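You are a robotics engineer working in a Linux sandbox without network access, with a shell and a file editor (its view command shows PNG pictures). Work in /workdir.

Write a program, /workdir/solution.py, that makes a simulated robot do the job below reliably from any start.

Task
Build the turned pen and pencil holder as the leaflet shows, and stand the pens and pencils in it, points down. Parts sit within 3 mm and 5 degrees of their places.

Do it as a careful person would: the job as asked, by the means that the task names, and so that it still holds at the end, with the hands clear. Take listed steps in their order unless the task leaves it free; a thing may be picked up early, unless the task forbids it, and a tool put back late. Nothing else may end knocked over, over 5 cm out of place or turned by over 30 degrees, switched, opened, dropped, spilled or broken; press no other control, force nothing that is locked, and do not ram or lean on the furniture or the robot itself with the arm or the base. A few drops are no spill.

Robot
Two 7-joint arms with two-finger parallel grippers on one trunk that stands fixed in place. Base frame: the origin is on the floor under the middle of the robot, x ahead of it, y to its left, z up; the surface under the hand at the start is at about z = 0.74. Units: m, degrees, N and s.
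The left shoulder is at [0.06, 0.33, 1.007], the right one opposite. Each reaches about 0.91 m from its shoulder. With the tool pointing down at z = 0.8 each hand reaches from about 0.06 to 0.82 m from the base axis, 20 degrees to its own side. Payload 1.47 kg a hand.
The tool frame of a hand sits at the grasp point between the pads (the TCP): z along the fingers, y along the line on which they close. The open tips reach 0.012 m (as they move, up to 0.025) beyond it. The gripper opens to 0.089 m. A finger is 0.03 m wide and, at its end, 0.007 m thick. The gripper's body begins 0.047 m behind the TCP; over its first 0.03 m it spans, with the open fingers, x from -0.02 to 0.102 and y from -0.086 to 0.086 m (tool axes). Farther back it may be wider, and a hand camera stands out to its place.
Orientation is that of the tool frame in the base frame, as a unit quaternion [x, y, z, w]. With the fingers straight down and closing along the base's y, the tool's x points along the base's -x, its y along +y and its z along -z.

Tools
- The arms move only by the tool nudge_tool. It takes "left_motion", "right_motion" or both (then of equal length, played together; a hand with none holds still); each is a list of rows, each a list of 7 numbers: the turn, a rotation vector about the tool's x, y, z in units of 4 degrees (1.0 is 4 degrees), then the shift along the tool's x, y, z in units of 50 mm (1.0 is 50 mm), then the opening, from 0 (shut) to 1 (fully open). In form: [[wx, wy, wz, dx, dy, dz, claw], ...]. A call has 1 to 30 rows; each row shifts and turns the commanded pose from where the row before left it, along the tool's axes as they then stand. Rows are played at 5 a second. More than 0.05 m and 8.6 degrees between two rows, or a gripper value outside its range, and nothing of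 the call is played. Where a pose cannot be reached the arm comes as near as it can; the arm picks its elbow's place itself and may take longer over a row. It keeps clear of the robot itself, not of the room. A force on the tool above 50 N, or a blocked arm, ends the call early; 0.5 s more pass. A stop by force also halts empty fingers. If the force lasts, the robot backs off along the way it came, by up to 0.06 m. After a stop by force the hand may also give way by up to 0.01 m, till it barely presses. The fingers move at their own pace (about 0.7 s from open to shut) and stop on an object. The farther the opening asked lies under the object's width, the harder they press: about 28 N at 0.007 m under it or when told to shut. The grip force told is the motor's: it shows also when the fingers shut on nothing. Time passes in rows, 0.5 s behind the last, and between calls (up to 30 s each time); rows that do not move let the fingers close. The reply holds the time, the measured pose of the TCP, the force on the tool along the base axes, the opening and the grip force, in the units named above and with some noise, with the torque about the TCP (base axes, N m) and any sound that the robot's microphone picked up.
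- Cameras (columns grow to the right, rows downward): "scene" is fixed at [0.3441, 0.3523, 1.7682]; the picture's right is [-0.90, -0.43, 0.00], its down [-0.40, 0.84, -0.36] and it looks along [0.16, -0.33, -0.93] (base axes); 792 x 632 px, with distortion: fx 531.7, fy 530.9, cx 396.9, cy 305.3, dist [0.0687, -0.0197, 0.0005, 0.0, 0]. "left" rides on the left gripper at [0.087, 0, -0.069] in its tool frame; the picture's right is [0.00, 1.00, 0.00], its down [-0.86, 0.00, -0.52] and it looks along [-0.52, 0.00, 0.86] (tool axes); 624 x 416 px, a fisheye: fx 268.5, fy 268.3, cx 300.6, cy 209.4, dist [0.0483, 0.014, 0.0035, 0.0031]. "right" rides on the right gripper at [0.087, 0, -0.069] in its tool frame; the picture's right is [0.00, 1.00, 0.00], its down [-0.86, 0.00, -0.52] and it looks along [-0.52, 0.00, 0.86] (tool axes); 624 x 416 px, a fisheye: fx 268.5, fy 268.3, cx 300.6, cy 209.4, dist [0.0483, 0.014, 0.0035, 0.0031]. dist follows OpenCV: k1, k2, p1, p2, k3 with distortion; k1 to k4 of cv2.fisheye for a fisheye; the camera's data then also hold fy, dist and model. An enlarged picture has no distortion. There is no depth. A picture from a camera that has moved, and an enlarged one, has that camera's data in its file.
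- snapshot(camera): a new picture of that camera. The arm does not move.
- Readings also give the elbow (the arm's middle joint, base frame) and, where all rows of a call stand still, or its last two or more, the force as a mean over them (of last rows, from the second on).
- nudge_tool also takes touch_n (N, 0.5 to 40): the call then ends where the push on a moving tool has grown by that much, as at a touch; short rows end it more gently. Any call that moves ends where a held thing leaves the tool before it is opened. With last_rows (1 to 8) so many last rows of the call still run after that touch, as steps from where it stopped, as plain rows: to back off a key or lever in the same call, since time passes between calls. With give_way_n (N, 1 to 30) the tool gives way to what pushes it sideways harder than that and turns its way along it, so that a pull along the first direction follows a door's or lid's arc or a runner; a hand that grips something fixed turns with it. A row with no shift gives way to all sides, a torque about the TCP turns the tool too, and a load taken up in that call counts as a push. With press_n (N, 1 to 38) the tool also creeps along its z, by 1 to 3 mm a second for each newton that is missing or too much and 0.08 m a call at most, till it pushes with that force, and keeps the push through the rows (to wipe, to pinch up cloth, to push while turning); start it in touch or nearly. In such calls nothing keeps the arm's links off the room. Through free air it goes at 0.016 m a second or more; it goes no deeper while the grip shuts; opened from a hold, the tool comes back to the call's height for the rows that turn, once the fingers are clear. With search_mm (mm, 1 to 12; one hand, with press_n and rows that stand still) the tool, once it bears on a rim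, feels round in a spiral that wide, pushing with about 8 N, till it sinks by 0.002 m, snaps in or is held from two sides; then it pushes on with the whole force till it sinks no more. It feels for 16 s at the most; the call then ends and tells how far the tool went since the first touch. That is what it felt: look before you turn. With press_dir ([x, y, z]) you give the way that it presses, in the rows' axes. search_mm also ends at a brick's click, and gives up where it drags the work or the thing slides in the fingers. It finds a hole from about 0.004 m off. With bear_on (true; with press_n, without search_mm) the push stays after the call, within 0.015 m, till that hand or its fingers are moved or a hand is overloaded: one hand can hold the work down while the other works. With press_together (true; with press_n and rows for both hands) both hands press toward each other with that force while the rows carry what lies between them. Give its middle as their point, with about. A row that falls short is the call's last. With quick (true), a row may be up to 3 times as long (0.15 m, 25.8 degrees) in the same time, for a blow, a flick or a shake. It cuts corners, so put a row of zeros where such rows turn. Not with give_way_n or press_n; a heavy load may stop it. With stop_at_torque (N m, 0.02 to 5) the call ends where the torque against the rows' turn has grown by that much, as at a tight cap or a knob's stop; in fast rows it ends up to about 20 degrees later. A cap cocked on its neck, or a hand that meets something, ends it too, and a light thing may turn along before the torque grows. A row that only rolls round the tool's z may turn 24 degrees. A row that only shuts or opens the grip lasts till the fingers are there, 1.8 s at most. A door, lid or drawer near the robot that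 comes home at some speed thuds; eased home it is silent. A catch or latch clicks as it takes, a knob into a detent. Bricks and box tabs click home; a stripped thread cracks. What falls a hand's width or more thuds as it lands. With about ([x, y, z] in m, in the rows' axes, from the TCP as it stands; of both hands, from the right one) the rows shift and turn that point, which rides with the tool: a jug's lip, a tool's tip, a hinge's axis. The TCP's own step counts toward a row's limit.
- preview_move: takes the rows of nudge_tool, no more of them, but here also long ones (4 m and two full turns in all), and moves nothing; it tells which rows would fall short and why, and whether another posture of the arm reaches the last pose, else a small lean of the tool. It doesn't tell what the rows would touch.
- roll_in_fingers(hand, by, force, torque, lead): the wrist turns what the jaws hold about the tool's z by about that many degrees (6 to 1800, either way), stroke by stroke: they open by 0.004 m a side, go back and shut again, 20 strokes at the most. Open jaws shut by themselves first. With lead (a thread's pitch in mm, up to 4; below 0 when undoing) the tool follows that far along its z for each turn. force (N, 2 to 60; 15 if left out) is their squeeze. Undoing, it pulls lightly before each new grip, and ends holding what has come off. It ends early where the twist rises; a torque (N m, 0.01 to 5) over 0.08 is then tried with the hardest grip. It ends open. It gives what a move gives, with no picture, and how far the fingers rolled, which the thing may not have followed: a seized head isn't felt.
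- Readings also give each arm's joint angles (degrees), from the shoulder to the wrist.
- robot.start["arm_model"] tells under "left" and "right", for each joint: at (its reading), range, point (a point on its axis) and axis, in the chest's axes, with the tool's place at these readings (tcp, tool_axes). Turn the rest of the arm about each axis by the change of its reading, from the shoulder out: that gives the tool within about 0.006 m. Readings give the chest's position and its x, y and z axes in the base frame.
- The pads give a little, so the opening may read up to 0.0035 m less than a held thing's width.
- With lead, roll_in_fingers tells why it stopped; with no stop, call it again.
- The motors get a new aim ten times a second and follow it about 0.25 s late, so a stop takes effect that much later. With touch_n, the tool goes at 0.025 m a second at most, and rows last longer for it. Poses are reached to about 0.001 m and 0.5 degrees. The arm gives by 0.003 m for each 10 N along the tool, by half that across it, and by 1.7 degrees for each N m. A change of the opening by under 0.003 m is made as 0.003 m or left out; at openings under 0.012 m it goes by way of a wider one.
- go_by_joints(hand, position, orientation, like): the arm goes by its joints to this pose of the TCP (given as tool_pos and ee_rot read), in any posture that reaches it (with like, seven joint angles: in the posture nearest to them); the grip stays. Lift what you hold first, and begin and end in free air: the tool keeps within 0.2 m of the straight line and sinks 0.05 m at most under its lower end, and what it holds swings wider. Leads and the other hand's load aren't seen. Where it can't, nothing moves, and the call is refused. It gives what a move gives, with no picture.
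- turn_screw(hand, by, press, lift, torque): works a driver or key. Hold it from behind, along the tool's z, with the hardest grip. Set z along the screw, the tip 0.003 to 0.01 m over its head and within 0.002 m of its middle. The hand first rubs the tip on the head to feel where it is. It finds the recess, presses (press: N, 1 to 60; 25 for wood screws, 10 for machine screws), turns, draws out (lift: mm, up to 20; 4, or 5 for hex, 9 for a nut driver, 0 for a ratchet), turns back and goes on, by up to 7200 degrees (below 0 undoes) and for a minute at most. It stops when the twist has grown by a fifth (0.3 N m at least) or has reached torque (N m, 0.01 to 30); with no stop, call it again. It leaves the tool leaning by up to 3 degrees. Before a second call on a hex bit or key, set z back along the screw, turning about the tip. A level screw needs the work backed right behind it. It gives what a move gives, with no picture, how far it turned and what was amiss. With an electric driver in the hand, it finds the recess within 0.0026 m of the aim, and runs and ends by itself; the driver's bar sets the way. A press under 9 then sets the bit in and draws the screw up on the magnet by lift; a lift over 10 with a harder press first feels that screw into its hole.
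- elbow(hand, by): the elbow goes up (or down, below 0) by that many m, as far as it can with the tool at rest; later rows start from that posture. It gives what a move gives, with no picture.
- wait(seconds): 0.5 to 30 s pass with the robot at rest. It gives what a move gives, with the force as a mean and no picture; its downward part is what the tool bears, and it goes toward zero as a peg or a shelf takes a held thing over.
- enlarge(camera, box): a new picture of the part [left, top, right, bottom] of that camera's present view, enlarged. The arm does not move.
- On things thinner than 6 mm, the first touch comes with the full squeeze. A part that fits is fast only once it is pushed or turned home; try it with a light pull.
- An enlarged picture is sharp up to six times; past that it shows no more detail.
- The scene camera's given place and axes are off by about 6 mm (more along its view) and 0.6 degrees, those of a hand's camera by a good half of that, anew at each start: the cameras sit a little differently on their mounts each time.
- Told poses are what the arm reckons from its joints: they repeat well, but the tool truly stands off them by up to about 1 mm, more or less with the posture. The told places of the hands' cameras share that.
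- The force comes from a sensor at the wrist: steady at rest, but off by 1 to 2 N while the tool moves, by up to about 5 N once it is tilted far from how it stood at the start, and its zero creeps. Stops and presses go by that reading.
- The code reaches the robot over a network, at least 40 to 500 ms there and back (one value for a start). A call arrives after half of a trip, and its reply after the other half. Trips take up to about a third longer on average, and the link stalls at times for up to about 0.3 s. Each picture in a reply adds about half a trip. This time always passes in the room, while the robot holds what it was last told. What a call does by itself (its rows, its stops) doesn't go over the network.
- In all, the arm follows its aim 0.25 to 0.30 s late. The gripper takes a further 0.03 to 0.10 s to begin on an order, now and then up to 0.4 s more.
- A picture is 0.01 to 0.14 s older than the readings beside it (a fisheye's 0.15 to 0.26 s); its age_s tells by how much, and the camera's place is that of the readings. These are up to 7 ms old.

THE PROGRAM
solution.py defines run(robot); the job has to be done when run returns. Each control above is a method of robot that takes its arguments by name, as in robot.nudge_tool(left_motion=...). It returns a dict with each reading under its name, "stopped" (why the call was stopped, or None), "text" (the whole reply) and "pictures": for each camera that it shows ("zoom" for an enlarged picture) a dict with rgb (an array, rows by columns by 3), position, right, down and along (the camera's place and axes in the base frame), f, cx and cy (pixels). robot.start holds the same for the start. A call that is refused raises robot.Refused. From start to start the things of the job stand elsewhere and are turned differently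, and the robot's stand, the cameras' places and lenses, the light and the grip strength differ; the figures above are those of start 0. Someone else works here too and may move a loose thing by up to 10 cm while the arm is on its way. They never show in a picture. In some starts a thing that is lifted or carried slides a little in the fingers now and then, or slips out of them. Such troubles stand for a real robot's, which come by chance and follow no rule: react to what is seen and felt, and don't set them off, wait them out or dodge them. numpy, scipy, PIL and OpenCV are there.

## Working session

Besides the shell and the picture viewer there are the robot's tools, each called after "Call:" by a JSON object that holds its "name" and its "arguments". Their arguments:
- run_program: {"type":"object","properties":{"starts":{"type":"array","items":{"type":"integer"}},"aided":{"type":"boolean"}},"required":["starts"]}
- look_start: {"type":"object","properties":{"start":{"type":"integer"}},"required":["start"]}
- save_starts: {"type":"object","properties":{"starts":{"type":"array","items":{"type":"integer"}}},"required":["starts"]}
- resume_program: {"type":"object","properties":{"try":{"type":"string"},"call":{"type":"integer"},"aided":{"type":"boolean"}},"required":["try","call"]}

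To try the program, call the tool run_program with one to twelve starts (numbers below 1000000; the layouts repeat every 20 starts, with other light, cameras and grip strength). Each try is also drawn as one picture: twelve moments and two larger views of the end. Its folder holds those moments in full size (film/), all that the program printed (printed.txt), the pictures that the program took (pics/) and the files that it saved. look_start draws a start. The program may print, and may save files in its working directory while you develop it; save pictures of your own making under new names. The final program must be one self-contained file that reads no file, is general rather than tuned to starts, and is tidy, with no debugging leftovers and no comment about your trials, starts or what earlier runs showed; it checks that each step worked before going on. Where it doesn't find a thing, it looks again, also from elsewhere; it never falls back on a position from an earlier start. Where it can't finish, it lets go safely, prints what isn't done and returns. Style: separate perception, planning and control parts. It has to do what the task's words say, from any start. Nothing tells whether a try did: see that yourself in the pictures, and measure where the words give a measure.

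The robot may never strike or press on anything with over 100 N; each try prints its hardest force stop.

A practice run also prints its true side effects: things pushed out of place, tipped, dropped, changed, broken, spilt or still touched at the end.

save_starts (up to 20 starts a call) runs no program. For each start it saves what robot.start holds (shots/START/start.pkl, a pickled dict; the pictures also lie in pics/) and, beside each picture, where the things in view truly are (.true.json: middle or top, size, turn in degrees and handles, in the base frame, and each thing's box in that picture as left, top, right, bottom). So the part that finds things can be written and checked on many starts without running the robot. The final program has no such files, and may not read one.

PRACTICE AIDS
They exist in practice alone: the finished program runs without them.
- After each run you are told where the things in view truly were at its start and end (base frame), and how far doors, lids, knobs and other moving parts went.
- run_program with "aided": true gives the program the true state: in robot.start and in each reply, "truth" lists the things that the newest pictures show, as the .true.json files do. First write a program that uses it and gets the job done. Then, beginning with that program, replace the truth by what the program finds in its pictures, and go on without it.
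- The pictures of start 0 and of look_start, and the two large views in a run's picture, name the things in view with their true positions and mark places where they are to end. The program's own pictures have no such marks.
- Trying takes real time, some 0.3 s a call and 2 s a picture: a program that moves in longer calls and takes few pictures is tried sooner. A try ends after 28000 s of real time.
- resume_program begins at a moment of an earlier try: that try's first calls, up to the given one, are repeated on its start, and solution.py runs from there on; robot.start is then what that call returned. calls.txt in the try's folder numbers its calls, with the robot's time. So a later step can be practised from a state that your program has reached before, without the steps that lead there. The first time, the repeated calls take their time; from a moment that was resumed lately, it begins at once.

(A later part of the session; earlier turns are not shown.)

Call:
{"name": "run_program", "arguments": {"starts": [41,46,50,53,58,59,60,61], "aided": true}}

```text
start 41: the program ran to its end; ended at 648 s after 487 calls; force stops 0; side effects: none; picture: runs/022_start41/film.png
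truly, at the start (base frame, m): desk base middle [0.578, 0.05, 0.75], turned -88.0 degrees; cup foot middle [0.501, 0.24, 0.76], turned -5.0 degrees; walnut band middle [0.729, 0.324, 0.748], turned -76.0 degrees; tall maple ring middle [0.616, 0.212, 0.757], turned 103.0 degrees; red band middle [0.477, 0.418, 0.748], turned -122.0 degrees; grooved cup rim middle [0.724, 0.071, 0.751], turned 142.0 degrees; drilled top middle [0.457, -0.18, 0.76], turned -113.0 degrees; paper clip dish middle [0.407, 0.106, 0.752], turned -132.0 degrees; turned pen middle [0.563, -0.251, 0.819], turned 119.0 degrees; green pencil middle [0.596, -0.231, 0.826], turned 119.0 degrees; turned pen middle [0.631, -0.212, 0.819], turned 119.0 degrees; green pencil middle [0.666, -0.191, 0.826], turned 119.0 degrees; turned pen middle [0.702, -0.174, 0.819], turned 119.0 degrees; green pencil middle [0.736, -0.154, 0.826], turned 119.0 degrees; star knob middle [0.515, -0.415, 0.752], turned 90.0 degrees; drying block middle [0.65, -0.202, 0.765], turned -61.0 degrees
truly, at the end (base frame, m): desk base middle [0.578, 0.05, 0.75], turned -88.0 degrees; cup foot middle [0.577, 0.088, 0.773], turned -23.0 degrees; walnut band middle [0.577, 0.088, 0.797], turned -94.0 degrees; tall maple ring middle [0.577, 0.088, 0.817], turned 85.0 degrees; red band middle [0.578, 0.088, 0.838], turned -160.0 degrees; grooved cup rim middle [0.577, 0.088, 0.852], turned 134.0 degrees; drilled top middle [0.578, 0.087, 0.869], turned -88.0 degrees; paper clip dish middle [0.58, -0.001, 0.767], turned -140.0 degrees; turned pen middle [0.595, 0.099, 0.842], turned 147.0 degrees; green pencil middle [0.596, 0.077, 0.85], turned 146.0 degrees; turned pen middle [0.578, 0.067, 0.842], turned 158.0 degrees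; green pencil middle [0.577, 0.108, 0.85], turned 136.0 degrees; turned pen middle [0.559, 0.098, 0.842], turned 127.0 degrees; green pencil middle [0.559, 0.077, 0.85], turned 145.0 degrees; star knob middle [0.515, -0.415, 0.752], turned 90.0 degrees; steel collar middle [0.515, -0.505, 0.745], turned 90.0 degrees
The holder is built and the pens and pencils stand in it.

start 46: the program ran to its end; ended at 889 s after 548 calls; force stops 0; side effects: none; picture: runs/022_start46/film.png
truly, at the start (base frame, m): desk base middle [0.663, 0.146, 0.75], turned -7.0 degrees; cup foot middle [0.538, 0.31, 0.76], turned 44.0 degrees; walnut band middle [0.725, 0.489, 0.748], turned -151.0 degrees; tall maple ring middle [0.468, 0.141, 0.757], turned -80.0 degrees; red band middle [0.539, 0.45, 0.748], turned -54.0 degrees; grooved cup rim middle [0.695, 0.308, 0.751], turned 160.0 degrees; drilled top middle [0.694, -0.062, 0.76], turned 37.0 degrees; paper clip dish middle [0.381, 0.026, 0.752], turned -26.0 degrees; turned pen middle [0.485, -0.178, 0.819], turned 88.0 degrees; green pencil middle [0.524, -0.178, 0.826], turned 88.0 degrees; turned pen middle [0.564, -0.18, 0.819], turned 88.0 degrees; green pencil middle [0.604, -0.179, 0.826], turned 88.0 degrees; turned pen middle [0.644, -0.182, 0.819], turned 88.0 degrees; green pencil middle [0.684, -0.183, 0.826], turned 88.0 degrees; drying block middle [0.585, -0.18, 0.765], turned -92.0 degrees; star knob middle [0.515, -0.365, 0.752], turned 90.0 degrees
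truly, at the end (base frame, m): desk base middle [0.663, 0.146, 0.75], turned -7.0 degrees; cup foot middle [0.625, 0.151, 0.773], turned 27.0 degrees; walnut band middle [0.626, 0.151, 0.797], turned -179.0 degrees; tall maple ring middle [0.625, 0.151, 0.817], turned -88.0 degrees; red band middle [0.625, 0.151, 0.838], turned -81.0 degrees; grooved cup rim middle [0.625, 0.152, 0.852], turned 143.0 degrees; drilled top middle [0.626, 0.152, 0.869], turned 113.0 degrees; paper clip dish middle [0.715, 0.14, 0.767], turned 37.0 degrees; turned pen middle [0.613, 0.134, 0.842], turned 117.0 degrees; green pencil middle [0.638, 0.169, 0.85], turned 115.0 degrees; turned pen middle [0.646, 0.149, 0.842], turned 91.0 degrees; green pencil middle [0.634, 0.132, 0.85], turned 105.0 degrees; turned pen middle [0.617, 0.172, 0.842], turned 88.0 degrees; green pencil middle [0.605, 0.154, 0.85], turned 95.0 degrees; steel collar middle [0.515, -0.455, 0.745], turned 90.0 degrees; star knob middle [0.515, -0.365, 0.752], turned 90.0 degrees
The holder is built and the pens and pencils stand in it.

start 50: the program ran to its end; ended at 786 s after 504 calls; force stops 0; side effects: none; picture: runs/022_start50/film.png
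truly, at the start (base frame, m): desk base middle [0.561, -0.06, 0.75], turned -89.0 degrees; cup foot middle [0.397, -0.016, 0.76], turned -73.0 degrees; walnut band middle [0.696, 0.35, 0.748], turned -90.0 degrees; tall maple ring middle [0.666, 0.165, 0.757], turned 32.0 degrees; red band middle [0.536, 0.186, 0.748], turned 76.0 degrees; grooved cup rim middle [0.719, -0.095, 0.751], turned -162.0 degrees; drilled top middle [0.686, -0.24, 0.76], turned -149.0 degrees; paper clip dish middle [0.679, 0.017, 0.752], turned 149.0 degrees; turned pen middle [0.522, -0.342, 0.819], turned 87.0 degrees; green pencil middle [0.56, -0.342, 0.826], turned 87.0 degrees; turned pen middle [0.6, -0.344, 0.819], turned 87.0 degrees; green pencil middle [0.641, -0.344, 0.826], turned 87.0 degrees; turned pen middle [0.68, -0.348, 0.819], turned 87.0 degrees; green pencil middle [0.72, -0.349, 0.826], turned 87.0 degrees; drying block middle [0.622, -0.345, 0.765], turned -93.0 degrees; star knob middle [0.515, -0.515, 0.752], turned 90.0 degrees
truly, at the end (base frame, m): desk base middle [0.561, -0.06, 0.75], turned -89.0 degrees; cup foot middle [0.56, -0.021, 0.773], turned -91.0 degrees; walnut band middle [0.56, -0.022, 0.797], turned -129.0 degrees; tall maple ring middle [0.561, -0.022, 0.817], turned 13.0 degrees; red band middle [0.561, -0.021, 0.838], turned 57.0 degrees; grooved cup rim middle [0.561, -0.021, 0.852], turned -151.0 degrees; drilled top middle [0.562, -0.021, 0.869], turned -89.0 degrees; paper clip dish middle [0.562, -0.111, 0.767], turned 150.0 degrees; turned pen middle [0.562, -0.042, 0.842], turned 115.0 degrees; green pencil middle [0.562, 0.0, 0.85], turned 113.0 degrees; turned pen middle [0.58, -0.01, 0.842], turned 116.0 degrees; green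 pencil middle [0.58, -0.031, 0.85], turned 113.0 degrees; turned pen middle [0.543, -0.011, 0.842], turned 106.0 degrees; green pencil middle [0.543, -0.032, 0.85], turned 124.0 degrees; star knob middle [0.515, -0.515, 0.752], turned 90.0 degrees; steel collar middle [0.515, -0.605, 0.745], turned 90.0 degrees
The holder is built and the pens and pencils stand in it.

start 53: the program ran to its end; ended at 838 s after 575 calls; force stops 0; side effects: none; picture: runs/022_start53/film.png
truly, at the start (base frame, m): desk base middle [0.576, 0.07, 0.75], turned -51.0 degrees; cup foot middle [0.561, 0.249, 0.76], turned 148.0 degrees; walnut band middle [0.739, 0.418, 0.748], turned 77.0 degrees; tall maple ring middle [0.678, 0.267, 0.757], turned 86.0 degrees; red band middle [0.603, 0.489, 0.748], turned 104.0 degrees; grooved cup rim middle [0.768, 0.154, 0.751], turned -75.0 degrees; drilled top middle [0.678, -0.274, 0.76], turned 70.0 degrees; paper clip dish middle [0.797, -0.078, 0.752], turned 82.0 degrees; turned pen middle [0.49, -0.105, 0.819], turned 85.0 degrees; green pencil middle [0.529, -0.108, 0.826], turned 85.0 degrees; turned pen middle [0.569, -0.111, 0.819], turned 85.0 degrees; green pencil middle [0.609, -0.113, 0.826], turned 85.0 degrees; turned pen middle [0.649, -0.118, 0.819], turned 85.0 degrees; green pencil middle [0.688, -0.121, 0.826], turned 85.0 degrees; drying block middle [0.59, -0.113, 0.765], turned -95.0 degrees; star knob middle [0.565, -0.415, 0.752], turned 90.0 degrees
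truly, at the end (base frame, m): desk base middle [0.576, 0.07, 0.75], turned -51.0 degrees; cup foot middle [0.552, 0.1, 0.773], turned 118.0 degrees; walnut band middle [0.552, 0.1, 0.797], turned 46.0 degrees; tall maple ring middle [0.552, 0.099, 0.817], turned 83.0 degrees; red band middle [0.551, 0.1, 0.838], turned 64.0 degrees; grooved cup rim middle [0.551, 0.1, 0.852], turned -86.0 degrees; drilled top middle [0.551, 0.099, 0.869], turned 69.0 degrees; paper clip dish middle [0.608, 0.03, 0.767], turned 141.0 degrees; turned pen middle [0.53, 0.096, 0.842], turned 97.0 degrees; green pencil middle [0.538, 0.115, 0.85], turned 98.0 degrees; turned pen middle [0.559, 0.119, 0.842], turned 118.0 degrees; green pencil middle [0.543, 0.08, 0.85], turned 102.0 degrees; turned pen middle [0.564, 0.083, 0.842], turned 97.0 degrees; green pencil middle [0.572, 0.102, 0.85], turned 132.0 degrees; star knob middle [0.565, -0.415, 0.752], turned 90.0 degrees; steel collar middle [0.565, -0.505, 0.745], turned 90.0 degrees
Setback: the tall maple ring isn't where it was expected.
The holder is built and the pens and pencils stand in it.

start 58: the program ran to its end; ended at 798 s after 568 calls; force stops 0; side effects: none; picture: runs/022_start58/film.png
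truly, at the start (base frame, m): desk base middle [0.459, -0.062, 0.75], turned -68.0 degrees; cup foot middle [0.415, 0.138, 0.76], turned -62.0 degrees; walnut band middle [0.755, 0.314, 0.748], turned 82.0 degrees; tall maple ring middle [0.603, 0.164, 0.757], turned 120.0 degrees; red band middle [0.477, 0.309, 0.748], turned -87.0 degrees; grooved cup rim middle [0.615, 0.029, 0.751], turned 97.0 degrees; drilled top middle [0.817, -0.309, 0.76], turned 164.0 degrees; paper clip dish middle [0.424, -0.258, 0.752], turned 34.0 degrees; turned pen middle [0.517, -0.258, 0.819], turned 97.0 degrees; green pencil middle [0.556, -0.252, 0.826], turned 97.0 degrees; turned pen middle [0.596, -0.247, 0.819], turned 97.0 degrees; green pencil middle [0.635, -0.24, 0.826], turned 97.0 degrees; turned pen middle [0.675, -0.237, 0.819], turned 97.0 degrees; green pencil middle [0.714, -0.232, 0.826], turned 97.0 degrees; drying block middle [0.616, -0.244, 0.765], turned -83.0 degrees; star knob middle [0.515, -0.465, 0.752], turned 90.0 degrees
truly, at the end (base frame, m): desk base middle [0.458, -0.062, 0.75], turned -68.0 degrees; cup foot middle [0.444, -0.026, 0.773], turned -90.0 degrees; walnut band middle [0.444, -0.027, 0.797], turned 43.0 degrees; tall maple ring middle [0.444, -0.027, 0.817], turned 102.0 degrees; red band middle [0.444, -0.027, 0.838], turned -125.0 degrees; grooved cup rim middle [0.443, -0.027, 0.852], turned 79.0 degrees; drilled top middle [0.444, -0.027, 0.869], turned 172.0 degrees; paper clip dish middle [0.478, -0.11, 0.767], turned 26.0 degrees; turned pen middle [0.422, -0.024, 0.842], turned 127.0 degrees; green pencil middle [0.436, -0.008, 0.85], turned 125.0 degrees; turned pen middle [0.456, -0.011, 0.842], turned 125.0 degrees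; green pencil middle [0.465, -0.031, 0.85], turned 123.0 degrees; turned pen middle [0.451, -0.047, 0.842], turned 116.0 degrees; green pencil middle [0.43, -0.045, 0.85], turned 123.0 degrees; star knob middle [0.515, -0.465, 0.752], turned 90.0 degrees; steel collar middle [0.515, -0.555, 0.745], turned 90.0 degrees
Setback: the drilled top isn't where it was expected.
The holder is built and the pens and pencils stand in it.

start 59: the program ran to its end; ended at 804 s after 562 calls; force stops 0; side effects: none; picture: runs/022_start59/film.png
truly, at the start (base frame, m): desk base middle [0.517, 0.138, 0.75], turned -37.0 degrees; cup foot middle [0.724, 0.098, 0.76], turned 76.0 degrees; walnut band middle [0.725, 0.356, 0.748], turned 88.0 degrees; tall maple ring middle [0.434, 0.384, 0.757], turned 107.0 degrees; red band middle [0.594, 0.309, 0.748], turned 3.0 degrees; grooved cup rim middle [0.727, 0.24, 0.751], turned -21.0 degrees; drilled top middle [0.741, -0.298, 0.76], turned 11.0 degrees; paper clip dish middle [0.399, -0.246, 0.752], turned -125.0 degrees; turned pen middle [0.466, -0.106, 0.819], turned 80.0 degrees; green pencil middle [0.504, -0.112, 0.826], turned 80.0 degrees; turned pen middle [0.543, -0.119, 0.819], turned 80.0 degrees; green pencil middle [0.583, -0.125, 0.826], turned 80.0 degrees; turned pen middle [0.622, -0.134, 0.819], turned 80.0 degrees; green pencil middle [0.661, -0.141, 0.826], turned 80.0 degrees; drying block middle [0.564, -0.123, 0.765], turned -100.0 degrees; star knob middle [0.565, -0.415, 0.752], turned 90.0 degrees
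truly, at the end (base frame, m): desk base middle [0.517, 0.138, 0.75], turned -37.0 degrees; cup foot middle [0.487, 0.161, 0.773], turned 99.0 degrees; walnut band middle [0.487, 0.16, 0.797], turned 71.0 degrees; tall maple ring middle [0.487, 0.161, 0.817], turned 70.0 degrees; red band middle [0.487, 0.161, 0.838], turned -14.0 degrees; grooved cup rim middle [0.487, 0.16, 0.852], turned -37.0 degrees; drilled top middle [0.486, 0.16, 0.869], turned 82.0 degrees; paper clip dish middle [0.559, 0.107, 0.767], turned -141.0 degrees; turned pen middle [0.503, 0.147, 0.842], turned 103.0 degrees; green pencil middle [0.47, 0.173, 0.85], turned 105.0 degrees; turned pen middle [0.49, 0.181, 0.842], turned 119.0 degrees; green pencil middle [0.484, 0.139, 0.85], turned 99.0 degrees; turned pen middle [0.467, 0.152, 0.842], turned 122.0 degrees; green pencil middle [0.506, 0.169, 0.85], turned 119.0 degrees; star knob middle [0.565, -0.415, 0.752], turned 90.0 degrees; steel collar middle [0.565, -0.505, 0.745], turned 90.0 degrees
The holder is built and the pens and pencils stand in it.

start 60: the program ran to its end; ended at 610 s after 489 calls; force stops 0; side effects: none; picture: runs/022_start60/film.png
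truly, at the start (base frame, m): desk base middle [0.594, -0.001, 0.75], turned -93.0 degrees; cup foot middle [0.575, 0.192, 0.76], turned 80.0 degrees; walnut band middle [0.702, 0.379, 0.748], turned 139.0 degrees; tall maple ring middle [0.717, 0.221, 0.757], turned -96.0 degrees; red band middle [0.433, 0.389, 0.748], turned 44.0 degrees; grooved cup rim middle [0.406, 0.056, 0.751], turned 76.0 degrees; drilled top middle [0.504, -0.203, 0.76], turned -49.0 degrees; paper clip dish middle [0.733, -0.133, 0.752], turned -149.0 degrees; turned pen middle [0.623, -0.256, 0.819], turned 89.0 degrees; green pencil middle [0.661, -0.255, 0.826], turned 89.0 degrees; turned pen middle [0.702, -0.257, 0.819], turned 89.0 degrees; green pencil middle [0.742, -0.256, 0.826], turned 89.0 degrees; turned pen middle [0.782, -0.259, 0.819], turned 89.0 degrees; green pencil middle [0.821, -0.259, 0.826], turned 89.0 degrees; star knob middle [0.515, -0.465, 0.752], turned 90.0 degrees; steel collar middle [0.515, -0.555, 0.745], turned 90.0 degrees
truly, at the end (base frame, m): desk base middle [0.594, -0.001, 0.75], turned -93.0 degrees; cup foot middle [0.596, 0.037, 0.773], turned 68.0 degrees; walnut band middle [0.596, 0.037, 0.797], turned 106.0 degrees; tall maple ring middle [0.596, 0.037, 0.817], turned -119.0 degrees; red band middle [0.596, 0.037, 0.838], turned 0.0 degrees; grooved cup rim middle [0.596, 0.037, 0.852], turned 63.0 degrees; drilled top middle [0.596, 0.037, 0.869], turned 27.0 degrees; paper clip dish middle [0.592, -0.052, 0.767], turned -121.0 degrees; turned pen middle [0.596, 0.015, 0.842], turned 107.0 degrees; green pencil middle [0.578, 0.026, 0.85], turned 106.0 degrees; turned pen middle [0.615, 0.046, 0.842], turned 106.0 degrees; green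 pencil middle [0.614, 0.025, 0.85], turned 114.0 degrees; turned pen middle [0.578, 0.048, 0.842], turned 127.0 degrees; green pencil middle [0.597, 0.058, 0.85], turned 107.0 degrees; star knob middle [0.515, -0.465, 0.752], turned 90.0 degrees; steel collar middle [0.515, -0.555, 0.745], turned 90.0 degrees
The holder is built and the pens and pencils stand in it.

start 61: the program ran to its end; ended at 773 s after 567 calls; force stops 0; side effects: none; picture: runs/022_start61/film.png
truly, at the start (base frame, m): desk base middle [0.578, 0.05, 0.75], turned -88.0 degrees; cup foot middle [0.501, 0.24, 0.76], turned -5.0 degrees; walnut band middle [0.729, 0.324, 0.748], turned -76.0 degrees; tall maple ring middle [0.616, 0.212, 0.757], turned 103.0 degrees; red band middle [0.477, 0.418, 0.748], turned -122.0 degrees; grooved cup rim middle [0.724, 0.071, 0.751], turned 142.0 degrees; drilled top middle [0.457, -0.18, 0.76], turned -113.0 degrees; paper clip dish middle [0.407, 0.106, 0.752], turned -132.0 degrees; turned pen middle [0.563, -0.251, 0.819], turned 119.0 degrees; green pencil middle [0.596, -0.231, 0.826], turned 119.0 degrees; turned pen middle [0.631, -0.212, 0.819], turned 119.0 degrees; green pencil middle [0.666, -0.191, 0.826], turned 119.0 degrees; turned pen middle [0.702, -0.174, 0.819], turned 119.0 degrees; green pencil middle [0.736, -0.154, 0.826], turned 119.0 degrees; drying block middle [0.65, -0.202, 0.765], turned -61.0 degrees; star knob middle [0.515, -0.415, 0.752], turned 90.0 degrees
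truly, at the end (base frame, m): desk base middle [0.578, 0.05, 0.75], turned -88.0 degrees; cup foot middle [0.576, 0.088, 0.773], turned -23.0 degrees; walnut band middle [0.576, 0.089, 0.797], turned -114.0 degrees; tall maple ring middle [0.576, 0.088, 0.817], turned 85.0 degrees; red band middle [0.577, 0.088, 0.838], turned -160.0 degrees; grooved cup rim middle [0.576, 0.088, 0.852], turned 133.0 degrees; drilled top middle [0.577, 0.088, 0.869], turned -89.0 degrees; paper clip dish middle [0.58, -0.002, 0.767], turned -140.0 degrees; turned pen middle [0.557, 0.098, 0.842], turned 146.0 degrees; green pencil middle [0.595, 0.077, 0.85], turned 147.0 degrees; turned pen middle [0.594, 0.099, 0.842], turned 146.0 degrees; green pencil middle [0.576, 0.109, 0.85], turned 136.0 degrees; turned pen middle [0.577, 0.067, 0.842], turned 2.0 degrees; green pencil middle [0.558, 0.077, 0.85], turned 158.0 degrees; star knob middle [0.515, -0.415, 0.752], turned 90.0 degrees; steel collar middle [0.515, -0.505, 0.745], turned 90.0 degrees
Setback: the pen has slipped out of the fingers.
The holder is built and the pens and pencils stand in it.
```

```bash
cd /workdir && ls && ls dev && wc -l src/*
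```

```text
dev
pics
runs
shots
solution.py
src
start0
40_old.py
a.png
b.png
build.py
bundle.pkl
bundle.py
c.png
collect1.py
core0.py
core1.py
drop.py
ed.py
exp1.py
f.sh
ims.pkl
kin.py
lay.py
lib0.py
mos.py
mounts0.pkl
o1.txt
o2.txt
prof0.py
rec.py
refit.py
shapes1.py
sol.py
src_v1
src_v2
src_v3
sviews.pkl
t1.py
t10.py
t11.py
t12.py
t13.py
t14.py
t15.py
t16.py
t17.py
t18.py
t19.py
t2.py
t20.py
t21.py
t22.py
t23.py
t24.py
t25.py
t26.py
t27.py
t28.py
t29.py
t3.py
t30.py
t31.py
t32.py
t4.py
t5.py
t6.py
t7.py
t8.py
t9.py
tr.sh
util.py
views.pkl
   96 src/00_head.py
  324 src/10_models.py
  396 src/20_perception.py
  515 src/30_planning.py
  560 src/40_control.py
 1891 total
```

```bash
cd /workdir && cat src/00_head* src/10_models*
```

```text
"""Builds the turned pen and pencil holder and stands the pens and pencils in it.

The file has four parts: models of the things and of the hand, perception, planning and control.
Lengths are in metres and angles in degrees; sizes written with MM are in millimetres.
"""
import itertools
from contextlib import contextmanager, suppress
from dataclasses import dataclass, replace
from functools import cached_property

import cv2
import numpy as np
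from scipy.spatial.transform import Rotation

MM = 0.001
X, Y, Z = np.eye(3)
HANDS = ("left", "right")


def other_hand(hand):
    return HANDS[hand == HANDS[0]]


def turn(axis, degrees):
    return Rotation.from_rotvec(np.radians(degrees) * np.asarray(axis, float)).as_matrix()


def unit(vectors):
    return vectors / (np.linalg.norm(vectors, axis=-1, keepdims=True) + 1e-12)


def heading(vector):
    return float(np.degrees(np.arctan2(vector[1], vector[0])))


def wrap(degrees, period=360.0):
    return (degrees + period / 2) % period - period / 2


def level_distance(a, b):
    return float(np.hypot(a[0] - b[0], a[1] - b[1]))


def drawn(point, goal, most):
    """The point, moved level toward the goal by no more than this distance."""
    return point + unit((goal - point) * (1, 1, 0)) * min(level_distance(point, goal), most)


class Pose:
    """A rigid transform: calling it carries points from its own frame into the outer one."""

    def __init__(self, p=(0, 0, 0), R=None):
        self.p = np.array(p, float)
        self.R = np.eye(3) if R is None else np.array(R, float)

    def __call__(self, points):
        return np.asarray(points) @ self.R.T + self.p

    def __matmul__(self, other):
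        return Pose(self(other.p), self.R @ other.R)

    def inverse(self):
        return Pose(-self.R.T @ self.p, self.R.T)

    def shifted(self, shift):
        return Pose(self.p + shift, self.R)

    def toward(self, other, share):
        twist = Rotation.from_matrix(self.R.T @ other.R).as_rotvec()
        return Pose(self.p + share * (other.p - self.p), self.R @ Rotation.from_rotvec(share * twist).as_matrix())

    def angle_to(self, other):
        return float(np.degrees(Rotation.from_matrix(self.R.T @ other.R).magnitude()))

    def aimed(self, axis):
        """This pose, swung the shortest way so that its z lies along the axis."""
        swing = np.cross(self.R[:, 2], axis)
        return Pose(self.p, turn(unit(swing), np.degrees(np.arctan2(np.linalg.norm(swing), self.R[:, 2] @ axis))) @ self.R)

    @property
    def yaw(self):
        return heading(self.R[:, 0])

    @property
    def lean(self):
        return float(np.degrees(np.arccos(np.clip(self.R[2, 2], -1, 1))))


def upright(position, yaw=0.0):
    return Pose(position, turn(Z, yaw))


def tipped(shape, middle, azimuth, lean):
    """The pose of a shape with its middle at this place, leaning so that its underside faces the azimuth."""
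    rotation = turn(Z, azimuth) @ turn(Y, -lean)
    return Pose(middle - rotation @ shape.middle * MM, rotation)


# ======================================================================================================================
# Models. Every shape has its origin in the middle of its underside and z along its axis.
# ======================================================================================================================

TABLE = 0.74


def circle(radius, height, centre=(0, 0), count=None):
    """Points and tangents of a level circle."""
    angles = np.linspace(0, 2 * np.pi, count or int(12 + 1.6 * radius), endpoint=False) + radius + height
    outward = np.stack([np.cos(angles), np.sin(angles), 0 * angles], 1)
    return np.array([*centre, height]) + radius * outward, np.cross(Z, outward)


def segment(start, end, count):
    """Points and tangents of a straight line, its ends left out."""
    points = np.linspace(start, end, count + 2)[1:-1]
    return points, np.tile(unit(np.subtract(end, start)), (count, 1))


def lattice(low, high, pitch):
    """Points that fill a box."""
    axes = [np.linspace(a, b, int(np.ceil((b - a) / pitch)) + 1) for a, b in zip(low, high)]
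    return np.stack(np.meshgrid(*axes), -1).reshape(-1, len(axes))


class Shape:
    """A solid, described in millimetres by contains() and curves(), and bounded by a sphere."""
    middle, extent = np.zeros(3), 0.0

    @cached_property
    def outline(self):
        """Points whose hull holds the solid."""
        points = np.concatenate([points for points, _ in self.curves(Z)])
        return np.r_[points, points * [1, 1, 0]]

    def hides(self, pose, points, eye):
        """Which of the points lie behind this solid as seen from the eye."""
        local = pose.inverse()
        start = local(points) / MM
        way = unit(local(eye) / MM - start)
        nearest = ((self.middle - start) * way).sum(1)
        half_chord = np.sqrt(np.maximum(self.extent ** 2 - ((self.middle - start) ** 2).sum(1) + nearest ** 2, 0))
        enter, leave = np.maximum(nearest - half_chord, 0.6), nearest + half_chord
        hit = leave > enter
        along = enter[hit, None] + (leave - enter)[hit, None] * np.linspace(0, 1, 70) ** 1.4
        hit[hit] = self.contains(start[hit, None] + along[..., None] * way[hit, None]).any(1)
        return hit

    def edges(self, pose, eye, blockers=()):
        """The points and tangents of the edges that can be seen from the eye."""
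        points, tangents = map(np.concatenate, zip(*self.curves(pose.inverse()(eye) / MM)))
        points, tangents = pose(points * MM), tangents @ pose.R.T
        for shape, place in [(self, pose), *blockers]:
            seen = ~shape.hides(place, points, eye)
            points, tangents = points[seen], tangents[seen]
        return points, tangents


class Turned(Shape):
    """A solid of revolution. The profile lists (radius, height) and a third entry where a crease shows."""
    CELLS_PER_MM = 5

    def __init__(self, profile):
        self.profile = np.array([corner[:2] for corner in profile], float)
        self.creases = [corner[:2] for corner in profile if len(corner) > 2]
        self.radius, self.height = self.profile.max(0)
        self.middle, self.extent = Z * self.height / 2, np.hypot(self.radius, self.height / 2)
        self.section = np.zeros((int(self.height + 3) * self.CELLS_PER_MM, int(self.radius + 3) * self.CELLS_PER_MM), np.uint8)
        cv2.fillPoly(self.section, [np.round((self.profile + [0, 1]) * self.CELLS_PER_MM).astype(np.int32)], 1)
        self.section = cv2.erode(self.section, np.ones((3, 3), np.uint8))

    @cached_property
    def body(self):
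        """A few points spread through the solid: along the axis of a thin one, else round its outer part."""
        if self.radius < 10:
            return np.linspace(0.1, 0.9, 12)[:, None] * Z * self.height
        cloud = lattice((-self.radius, -self.radius, 2), (self.radius, self.radius, self.height - 2), 3)
        cloud = cloud[self.contains(cloud) & (np.hypot(cloud[:, 0], cloud[:, 1]) > 0.7 * self.radius)]
        return cloud[np.argsort(np.arctan2(cloud[:, 1], cloud[:, 0]))][::len(cloud) // 36]

    def contains(self, points):
        cells = np.stack([points[..., 2] + 1, np.hypot(points[..., 0], points[..., 1])], -1) * self.CELLS_PER_MM
        cells = np.clip(cells + 0.5, 0, np.array(self.section.shape) - 1).astype(int)
        return self.section[cells[..., 0], cells[..., 1]] > 0

    def curves(self, eye):
        curves = [circle(*crease) for crease in self.creases]
        for low, high in zip(self.profile, self.profile[1:]):
            widening, rise = high - low
            if rise < 2.5:
                continue
            cosine = (low[0] + widening / rise * (eye[2] - low[1])) / max(np.hypot(eye[0], eye[1]), 1e-6)
            for side in (1, -1) if abs(cosine) < 0.95 else ():
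                plane = np.array([turn(Z, heading(eye) + side * np.degrees(np.arccos(cosine))) @ X, Z])
                curves.append(segment(low @ plane, high @ plane, int(rise / (3 if self.radius > 10 else 6)) + 1))
        return curves

    def depth(self, pose):
        """How far the solid reaches below its origin at this pose."""
        return (self.profile @ [np.sin(np.radians(pose.lean)), -pose.R[2, 2]]).max() * MM

    def spheres(self):
        """Points with radii (in the fourth column) that stand for the solid when clearance is reckoned."""
        if self.radius < 10:
            return np.array([[0, 0, z, self.radius] for z in np.linspace(0, self.height - self.radius / 2, 28)])
        rings = [circle(self.radius, z, count=36)[0] for z in np.linspace(5, self.height, int(self.height / 9) + 1)]
        return np.pad(np.concatenate(rings), ((0, 0), (0, 1)))


class DrilledTop(Turned):
    """The top with its knob and six holes; a big hole lies on its x axis."""
    FACE, CHAMFER, BIG, SMALL, PITCH_RADIUS = 22.0, 1.2, 6.05, 4.45, 21.2

    def __init__(self):
        super().__init__([(0, 0), (30.5, 0, 1), (30.5, 14), (38.45, 14, 1), (38.45, 16.8, 1), (35.2, 21.2), (30, 22),
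                          (6.2, 22, 1), (7.5, 26.4), (7.5, 35.5, 1), (5, 39, 1), (0, 39)])
        self.holes = [((turn(Z, 60 * k) @ X)[:2] * self.PITCH_RADIUS, self.SMALL if k % 2 else self.BIG) for k in range(6)]

    def contains(self, points):
        solid = super().contains(points)
        flare = np.clip(points[..., 2] - self.FACE + self.CHAMFER, 0, self.CHAMFER) + 0.3
        for centre, radius in self.holes:
            solid &= np.linalg.norm(points[..., :2] - centre, axis=-1) > radius + flare
        return solid

    def curves(self, eye):
        mouth = [(self.CHAMFER, self.FACE), (0, self.FACE - self.CHAMFER), (0, 0)]
        return super().curves(eye) + [circle(r + wider, z, centre) for centre, r in self.holes for wider, z in mouth]

    def spheres(self):
        disc = np.concatenate([circle(r, z, count=int(r))[0] for r, z in [(38.5, 14), (38.5, 18), (33, 22), (14, 22)]])
        return np.concatenate([np.pad(disc, ((0, 0), (0, 1))), [[0, 0, z, 7.5] for z in (26, 29, 32.5)]])


class DeskBase(Shape):
    """The rounded board; its x axis runs from the big recess to the small one."""
    HALF, CORNER, CHAMFER, FLOOR = np.array([95.0, 55.0]), 45.4, 3.0, 13.0
    BIG, SMALL = (-38.0, 25.45), (52.0, 17.4)
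    radius, height, middle, extent = 95.0, 20.0, Z * 10, 98.0

    def contains(self, points):
        beyond = np.linalg.norm(np.maximum(np.abs(points[..., :2]) - self.HALF + self.CORNER, 0), axis=-1)
        z = points[..., 2]
        solid = (z < self.height - 0.2) & (beyond < self.CORNER - 0.3 - np.maximum(z - self.height + self.CHAMFER, 0))
        for x, radius in (self.BIG, self.SMALL):
            wall = radius + 0.3 + np.maximum(z - self.height + 1.55, 0)
            solid &= (z < self.FLOOR - 0.3) | (np.hypot(points[..., 0] - x, points[..., 1]) > wall)
        return solid

    def contour(self, inset, height):
        long, short = self.HALF - self.CORNER
        angles = np.radians(np.r_[0, np.linspace(0, 90, 14), [90] * 9])
        outward = np.stack([np.cos(angles), np.sin(angles), 0 * angles], 1)
        spine = np.stack([np.r_[[long] * 15, np.linspace(0.9, 0.05, 9) * long], np.r_[short / 3, [short] * 23], 0 * angles], 1)
        quarters = [np.array([sx, sy, 1]) for sx in (1, -1) for sy in (1, -1)]
        points = np.concatenate([(spine + outward * (self.CORNER - inset) + Z * height) * q for q in quarters])
        return points, np.concatenate([np.cross(Z, outward * q) for q in quarters])

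    def curves(self, eye):
        mouth = [(1.55, self.height), (0, self.height - 1.6), (0, self.FLOOR)]
        recesses = [circle(r + wider, z, (x, 0)) for x, r in (self.BIG, self.SMALL) for wider, z in mouth]
        return recesses + [self.contour(self.CHAMFER, self.height), self.contour(0, self.height - self.CHAMFER)]

    def spheres(self):
        points = np.concatenate([self.contour(inset, self.height)[0][::step] for inset, step in [(0, 1), (20, 3), (40, 6)]])
        return np.pad(points, ((0, 0), (0, 1)))


class Rack(Shape):
    """The block in which the pens and pencils stand in a row along its x axis."""
    HALF, FLOOR = np.array([125.0, 28.0, 25.0]), 6.0
    radius, height, middle, extent = 128.0, 50.0, Z * 25, 131.0

    def contains(self, points):
        return (np.abs(points - self.middle) < self.HALF - 0.3).all(-1)

    def curves(self, eye):
        corners = np.array([(1, 1, 0), (-1, 1, 0), (-1, -1, 0), (1, -1, 0), (1, 1, 0)]) * self.HALF
        return [segment(a + Z * z, b + Z * z, int(np.linalg.norm(a - b) / 6))
                for a, b in zip(corners, corners[1:]) for z in (0, self.height)]

    def spheres(self):
        return np.pad(lattice(self.middle - self.HALF * [1, 1, 0], self.middle + self.HALF, 14), ((0, 0), (0, 1)))


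class Leaflet(Shape):
    """A sheet that leans back on its stand; its lower edge runs along y."""
    HALF_WIDTH, SLOPE = 210.0, np.tan(np.radians(27))
    radius, height, middle, extent = 210.0, 265.0, np.zeros(3), 0.0

    def contains(self, points):
        return np.zeros(points.shape[:-1], bool)

    @property
    def outline(self):
        return self.at(*lattice((-self.HALF_WIDTH, 0), (self.HALF_WIDTH, self.height), 40).T)

    def at(self, y, z):
        return np.stack(np.broadcast_arrays(z * self.SLOPE, y, z), -1)

    def curves(self, eye):
        half = self.HALF_WIDTH
        return [segment(self.at(-half, 1), self.at(half, 1), 60),
                *(segment(self.at(y, 0), self.at(y, 150), 25) for y in (half, -half))]

    def spheres(self):
        sheet = self.at(*lattice((-self.HALF_WIDTH, 0), (self.HALF_WIDTH, self.height), 18).T)
        return np.pad(np.concatenate([sheet, sheet[::3] + X * 60]), ((0, 0), (0, 1)), constant_values=4)


class Gripper(Shape):
    """The hand at one opening, as boxes in the tool frame."""
    FULL_OPENING, HALF_PAD, BERTH = 89.0, 16.0, 12.0
    middle, extent = np.array([0.0, 0.0, -20.0]), 85.0

    def __init__(self, opening):
        self.half, self.tip = opening / 2, self.tip_at(opening)
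        half, tip = self.half, self.tip
        knuckle_y, knuckle_z = (np.interp(opening, [0, 27, 53, 89], v) for v in ([53, 66, 77, 88], [-40, -47, -55, -72]))
        finger = [(16, half, half + 7, tip - 40, tip), (8, half + 7, half + 14, tip - 45, tip - 10),
                  (12, half + 4, half + 22, tip - 56, tip - 39), (12, 0, half + 38, tip - 72, tip - 58),
                  (12, 0, knuckle_y, -110, knuckle_z)]
        boxes = [((-x, side * y0, z0), (x, side * y1, z1)) for x, y0, y1, z0, z1 in finger for side in (1, -1)]
        boxes += [((-26, -54, -75), (26, 54, -47)), ((-38, -54, -155), (38, 54, -75)), ((-38, -38, -280), (38, 38, -155)),
                  ((-58, -25, -120), (-30, 25, -82)), ((75, -15, -102), (112, 15, -64)), ((36, -15, -135), (100, 15, -95))]
        boxes = np.array(boxes, float)
        self.centres, self.halves = boxes.mean(1), np.abs(boxes[:, 1] - boxes[:, 0]) / 2
        signs = np.array(list(itertools.product((1, -1), repeat=3)))
        self.corners = self.centres[:, None] + self.halves[:, None] * signs

    @staticmethod
    def tip_at(opening):
        """How far the finger tips reach beyond the TCP; they swing on links 55 mm long."""
        return np.sqrt(55 ** 2 - (opening / 2 - 9) ** 2) - 30.04

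    def distance(self, points):
        outside = np.abs(points[..., None, :] - self.centres) - self.halves
        return (np.linalg.norm(np.maximum(outside, 0), axis=-1) + np.minimum(outside.max(-1), 0)).min(-1)

    def contains(self, points):
        return (np.abs(points[..., None, :] - self.centres[:6]) < self.halves[:6] + 0.6).all(-1).any(-1)

    def spheres(self):
        points = np.concatenate([lattice(centre - half, centre + half, 20) for centre, half in zip(self.centres, self.halves)])
        return np.pad(points, ((0, 0), (0, 1)), constant_values=self.BERTH)

    def silhouette(self):
        """The fingers' outline as the hand camera sees it: points, tangents and the side on which it is bright."""
        lines = [((15.41, 2, -1.55), (15.41, 7, -1.55), 6, 1), ((15.79, 7.04, -0.5), (16.02, 7.09, -12), 10, 1),
                 ((14, 0.1, -1.09), (-12, 0.1, -1.09), 14, -1), ((-14.45, 0.08, -4), (-14.45, 0.08, -33), 16, -1),
                 ((7.84, 14.05, -12), (7.96, 14.07, -33), 14, 1), ((6.84, 9.5, -10.05), (6.77, 13, -10.12), 5, 1)]
        root, pieces = np.array([0, self.half, self.tip]), []
        for (start, end, count, bright), side in itertools.product(lines, (1, -1)):
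            points, tangents = segment((root + start) * [1, side, 1], (root + end) * [1, side, 1], count)
            pieces.append((points * MM, tangents, np.full(count, bright * side)))
        return tuple(map(np.concatenate, zip(*pieces)))


@dataclass(frozen=True)
class Material:
    """A colour relative to the table's: its hue, its least saturation and the range of its brightness."""
    hue: float
    hue_width: float
    saturation: float
    brightness: tuple
    blur: float = 0.2   # of the ends of that range


MAPLE = Material(-65, 13, 0.12, (-0.7, 1.0))
WALNUT = Material(-33, 14, 0.08, (-1.4, -0.2))
CHERRY = Material(-36, 10, 0.24, (-0.9, 0.3))
PADAUK = Material(-8, 12, 0.25, (-1.2, 0.3))
PURPLE = Material(40, 25, 0.25, (-1.4, 0.2))
GREEN = Material(-140, 28, 0.25, (-1.4, 0.2))
PAPER = Material(0, np.inf, -0.2, (0.1, 2.0), 1.0)


@dataclass(frozen=True, eq=False)
class Kind:
    """A sort of part, and how it is held (millimetres)."""
    name: str
    shape: Shape
    material: Material
    shoulder: float = 0.0      # height of the face that comes to rest on the part below
    width: float = 0.0         # across the place where it is gripped when it stands
    grip_height: float = 0.0   # of the pads' lowest corner, then
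    girth: float = 0.0         # height of the place where it is gripped when it has fallen over
    period: float = 0.0        # it looks the same after this turn about its axis; 0 if after any

    @property
    def slender(self):
        return self.shape.radius < 10


def rebate(height):
    return [(40, height - 0.5, 1), (39.4, height), (36.6, height, 1), (35.35, height - 1.15, 1),
            (35.35, height - 5.4, 1), (31, height - 5.4, 1)]


SPIGOT = [(31, 0, 1), (34.7, 0, 1), (34.7, 5), (39.4, 5), (40, 5.6, 1)]
BASE = Kind("desk base", DeskBase(), WALNUT, period=360)
FOOT = Kind("cup foot", Turned([(0, 0), (25, 0, 1), (25, 7), (35.8, 7), (38.3, 8.8, 1), (39.5, 15), (38, 21), (40, 27),
                                *rebate(41), (30.9, 19.9, 1), (29.2, 17), (0, 17)]), MAPLE, 7, 80, 25, 30)
WALNUT_BAND = Kind("walnut band", Turned(SPIGOT + rebate(16)), WALNUT, 5, 80, 5.5, 10)
TALL_RING = Kind("tall maple ring", Turned(SPIGOT + rebate(35)), MAPLE, 5, 80, 18, 20)
RED_BAND = Kind("red band", Turned(SPIGOT + rebate(16)), PADAUK, 5, 80, 5.5, 10)
RIM = Kind("grooved cup rim", Turned(SPIGOT + [(40, 22.5, 1), (39.4, 23), (32.5, 23, 1), (31, 21.65, 1)]), MAPLE, 5, 80, 7, 14)
TOP = Kind("drilled top", DrilledTop(), WALNUT, 13.5, 15, 23.5, 15, period=120)
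DISH = Kind("paper clip dish", Turned([(0, 0), (17, 0, 1), (17, 5), (22, 5), (28, 9.3, 1), (28, 24, 1), (27, 25, 1),
                                       (24.45, 25, 1), (23.5, 15, 1), (0, 10)]), CHERRY, 5, 56, 9.5, 16)
PEN = Kind("pen", Turned([(0, 0), (0.5, 0), (3.9, 16, 1), (5, 30, 1), (5.3, 45), (5.3, 74.5, 1), (5.3, 79, 1), (5.3, 125),
                          (4.8, 140, 1), (4.4, 143, 1), (2.1, 145, 1), (0, 145)]), PURPLE, 0, 10.7, 122, 132)
PENCIL = Kind("pencil", Turned([(0, 0), (0.3, 0), (3.88, 20, 1), (3.88, 148, 1), (3.88, 158.2, 1), (3.03, 160, 1), (0, 160)]),
              GREEN, 0, 7.5, 139, 144)
STACK = (FOOT, WALNUT_BAND, TALL_RING, RED_BAND, RIM, TOP)
STEPS = (*STACK, DISH, PEN, PEN, PEN, PENCIL, PENCIL, PENCIL)

HOLDER_DEPTH = sum(k.shape.height - k.shoulder for k in STACK[:-1]) + FOOT.shoulder + DrilledTop.FACE - TOP.shoulder - 17
RACK = Kind("rack", Rack(), MAPLE, period=180)
LEAFLET = Kind("leaflet", Leaflet(), PAPER, period=360)
HAND = Kind("other hand", Gripper(20), None)
```

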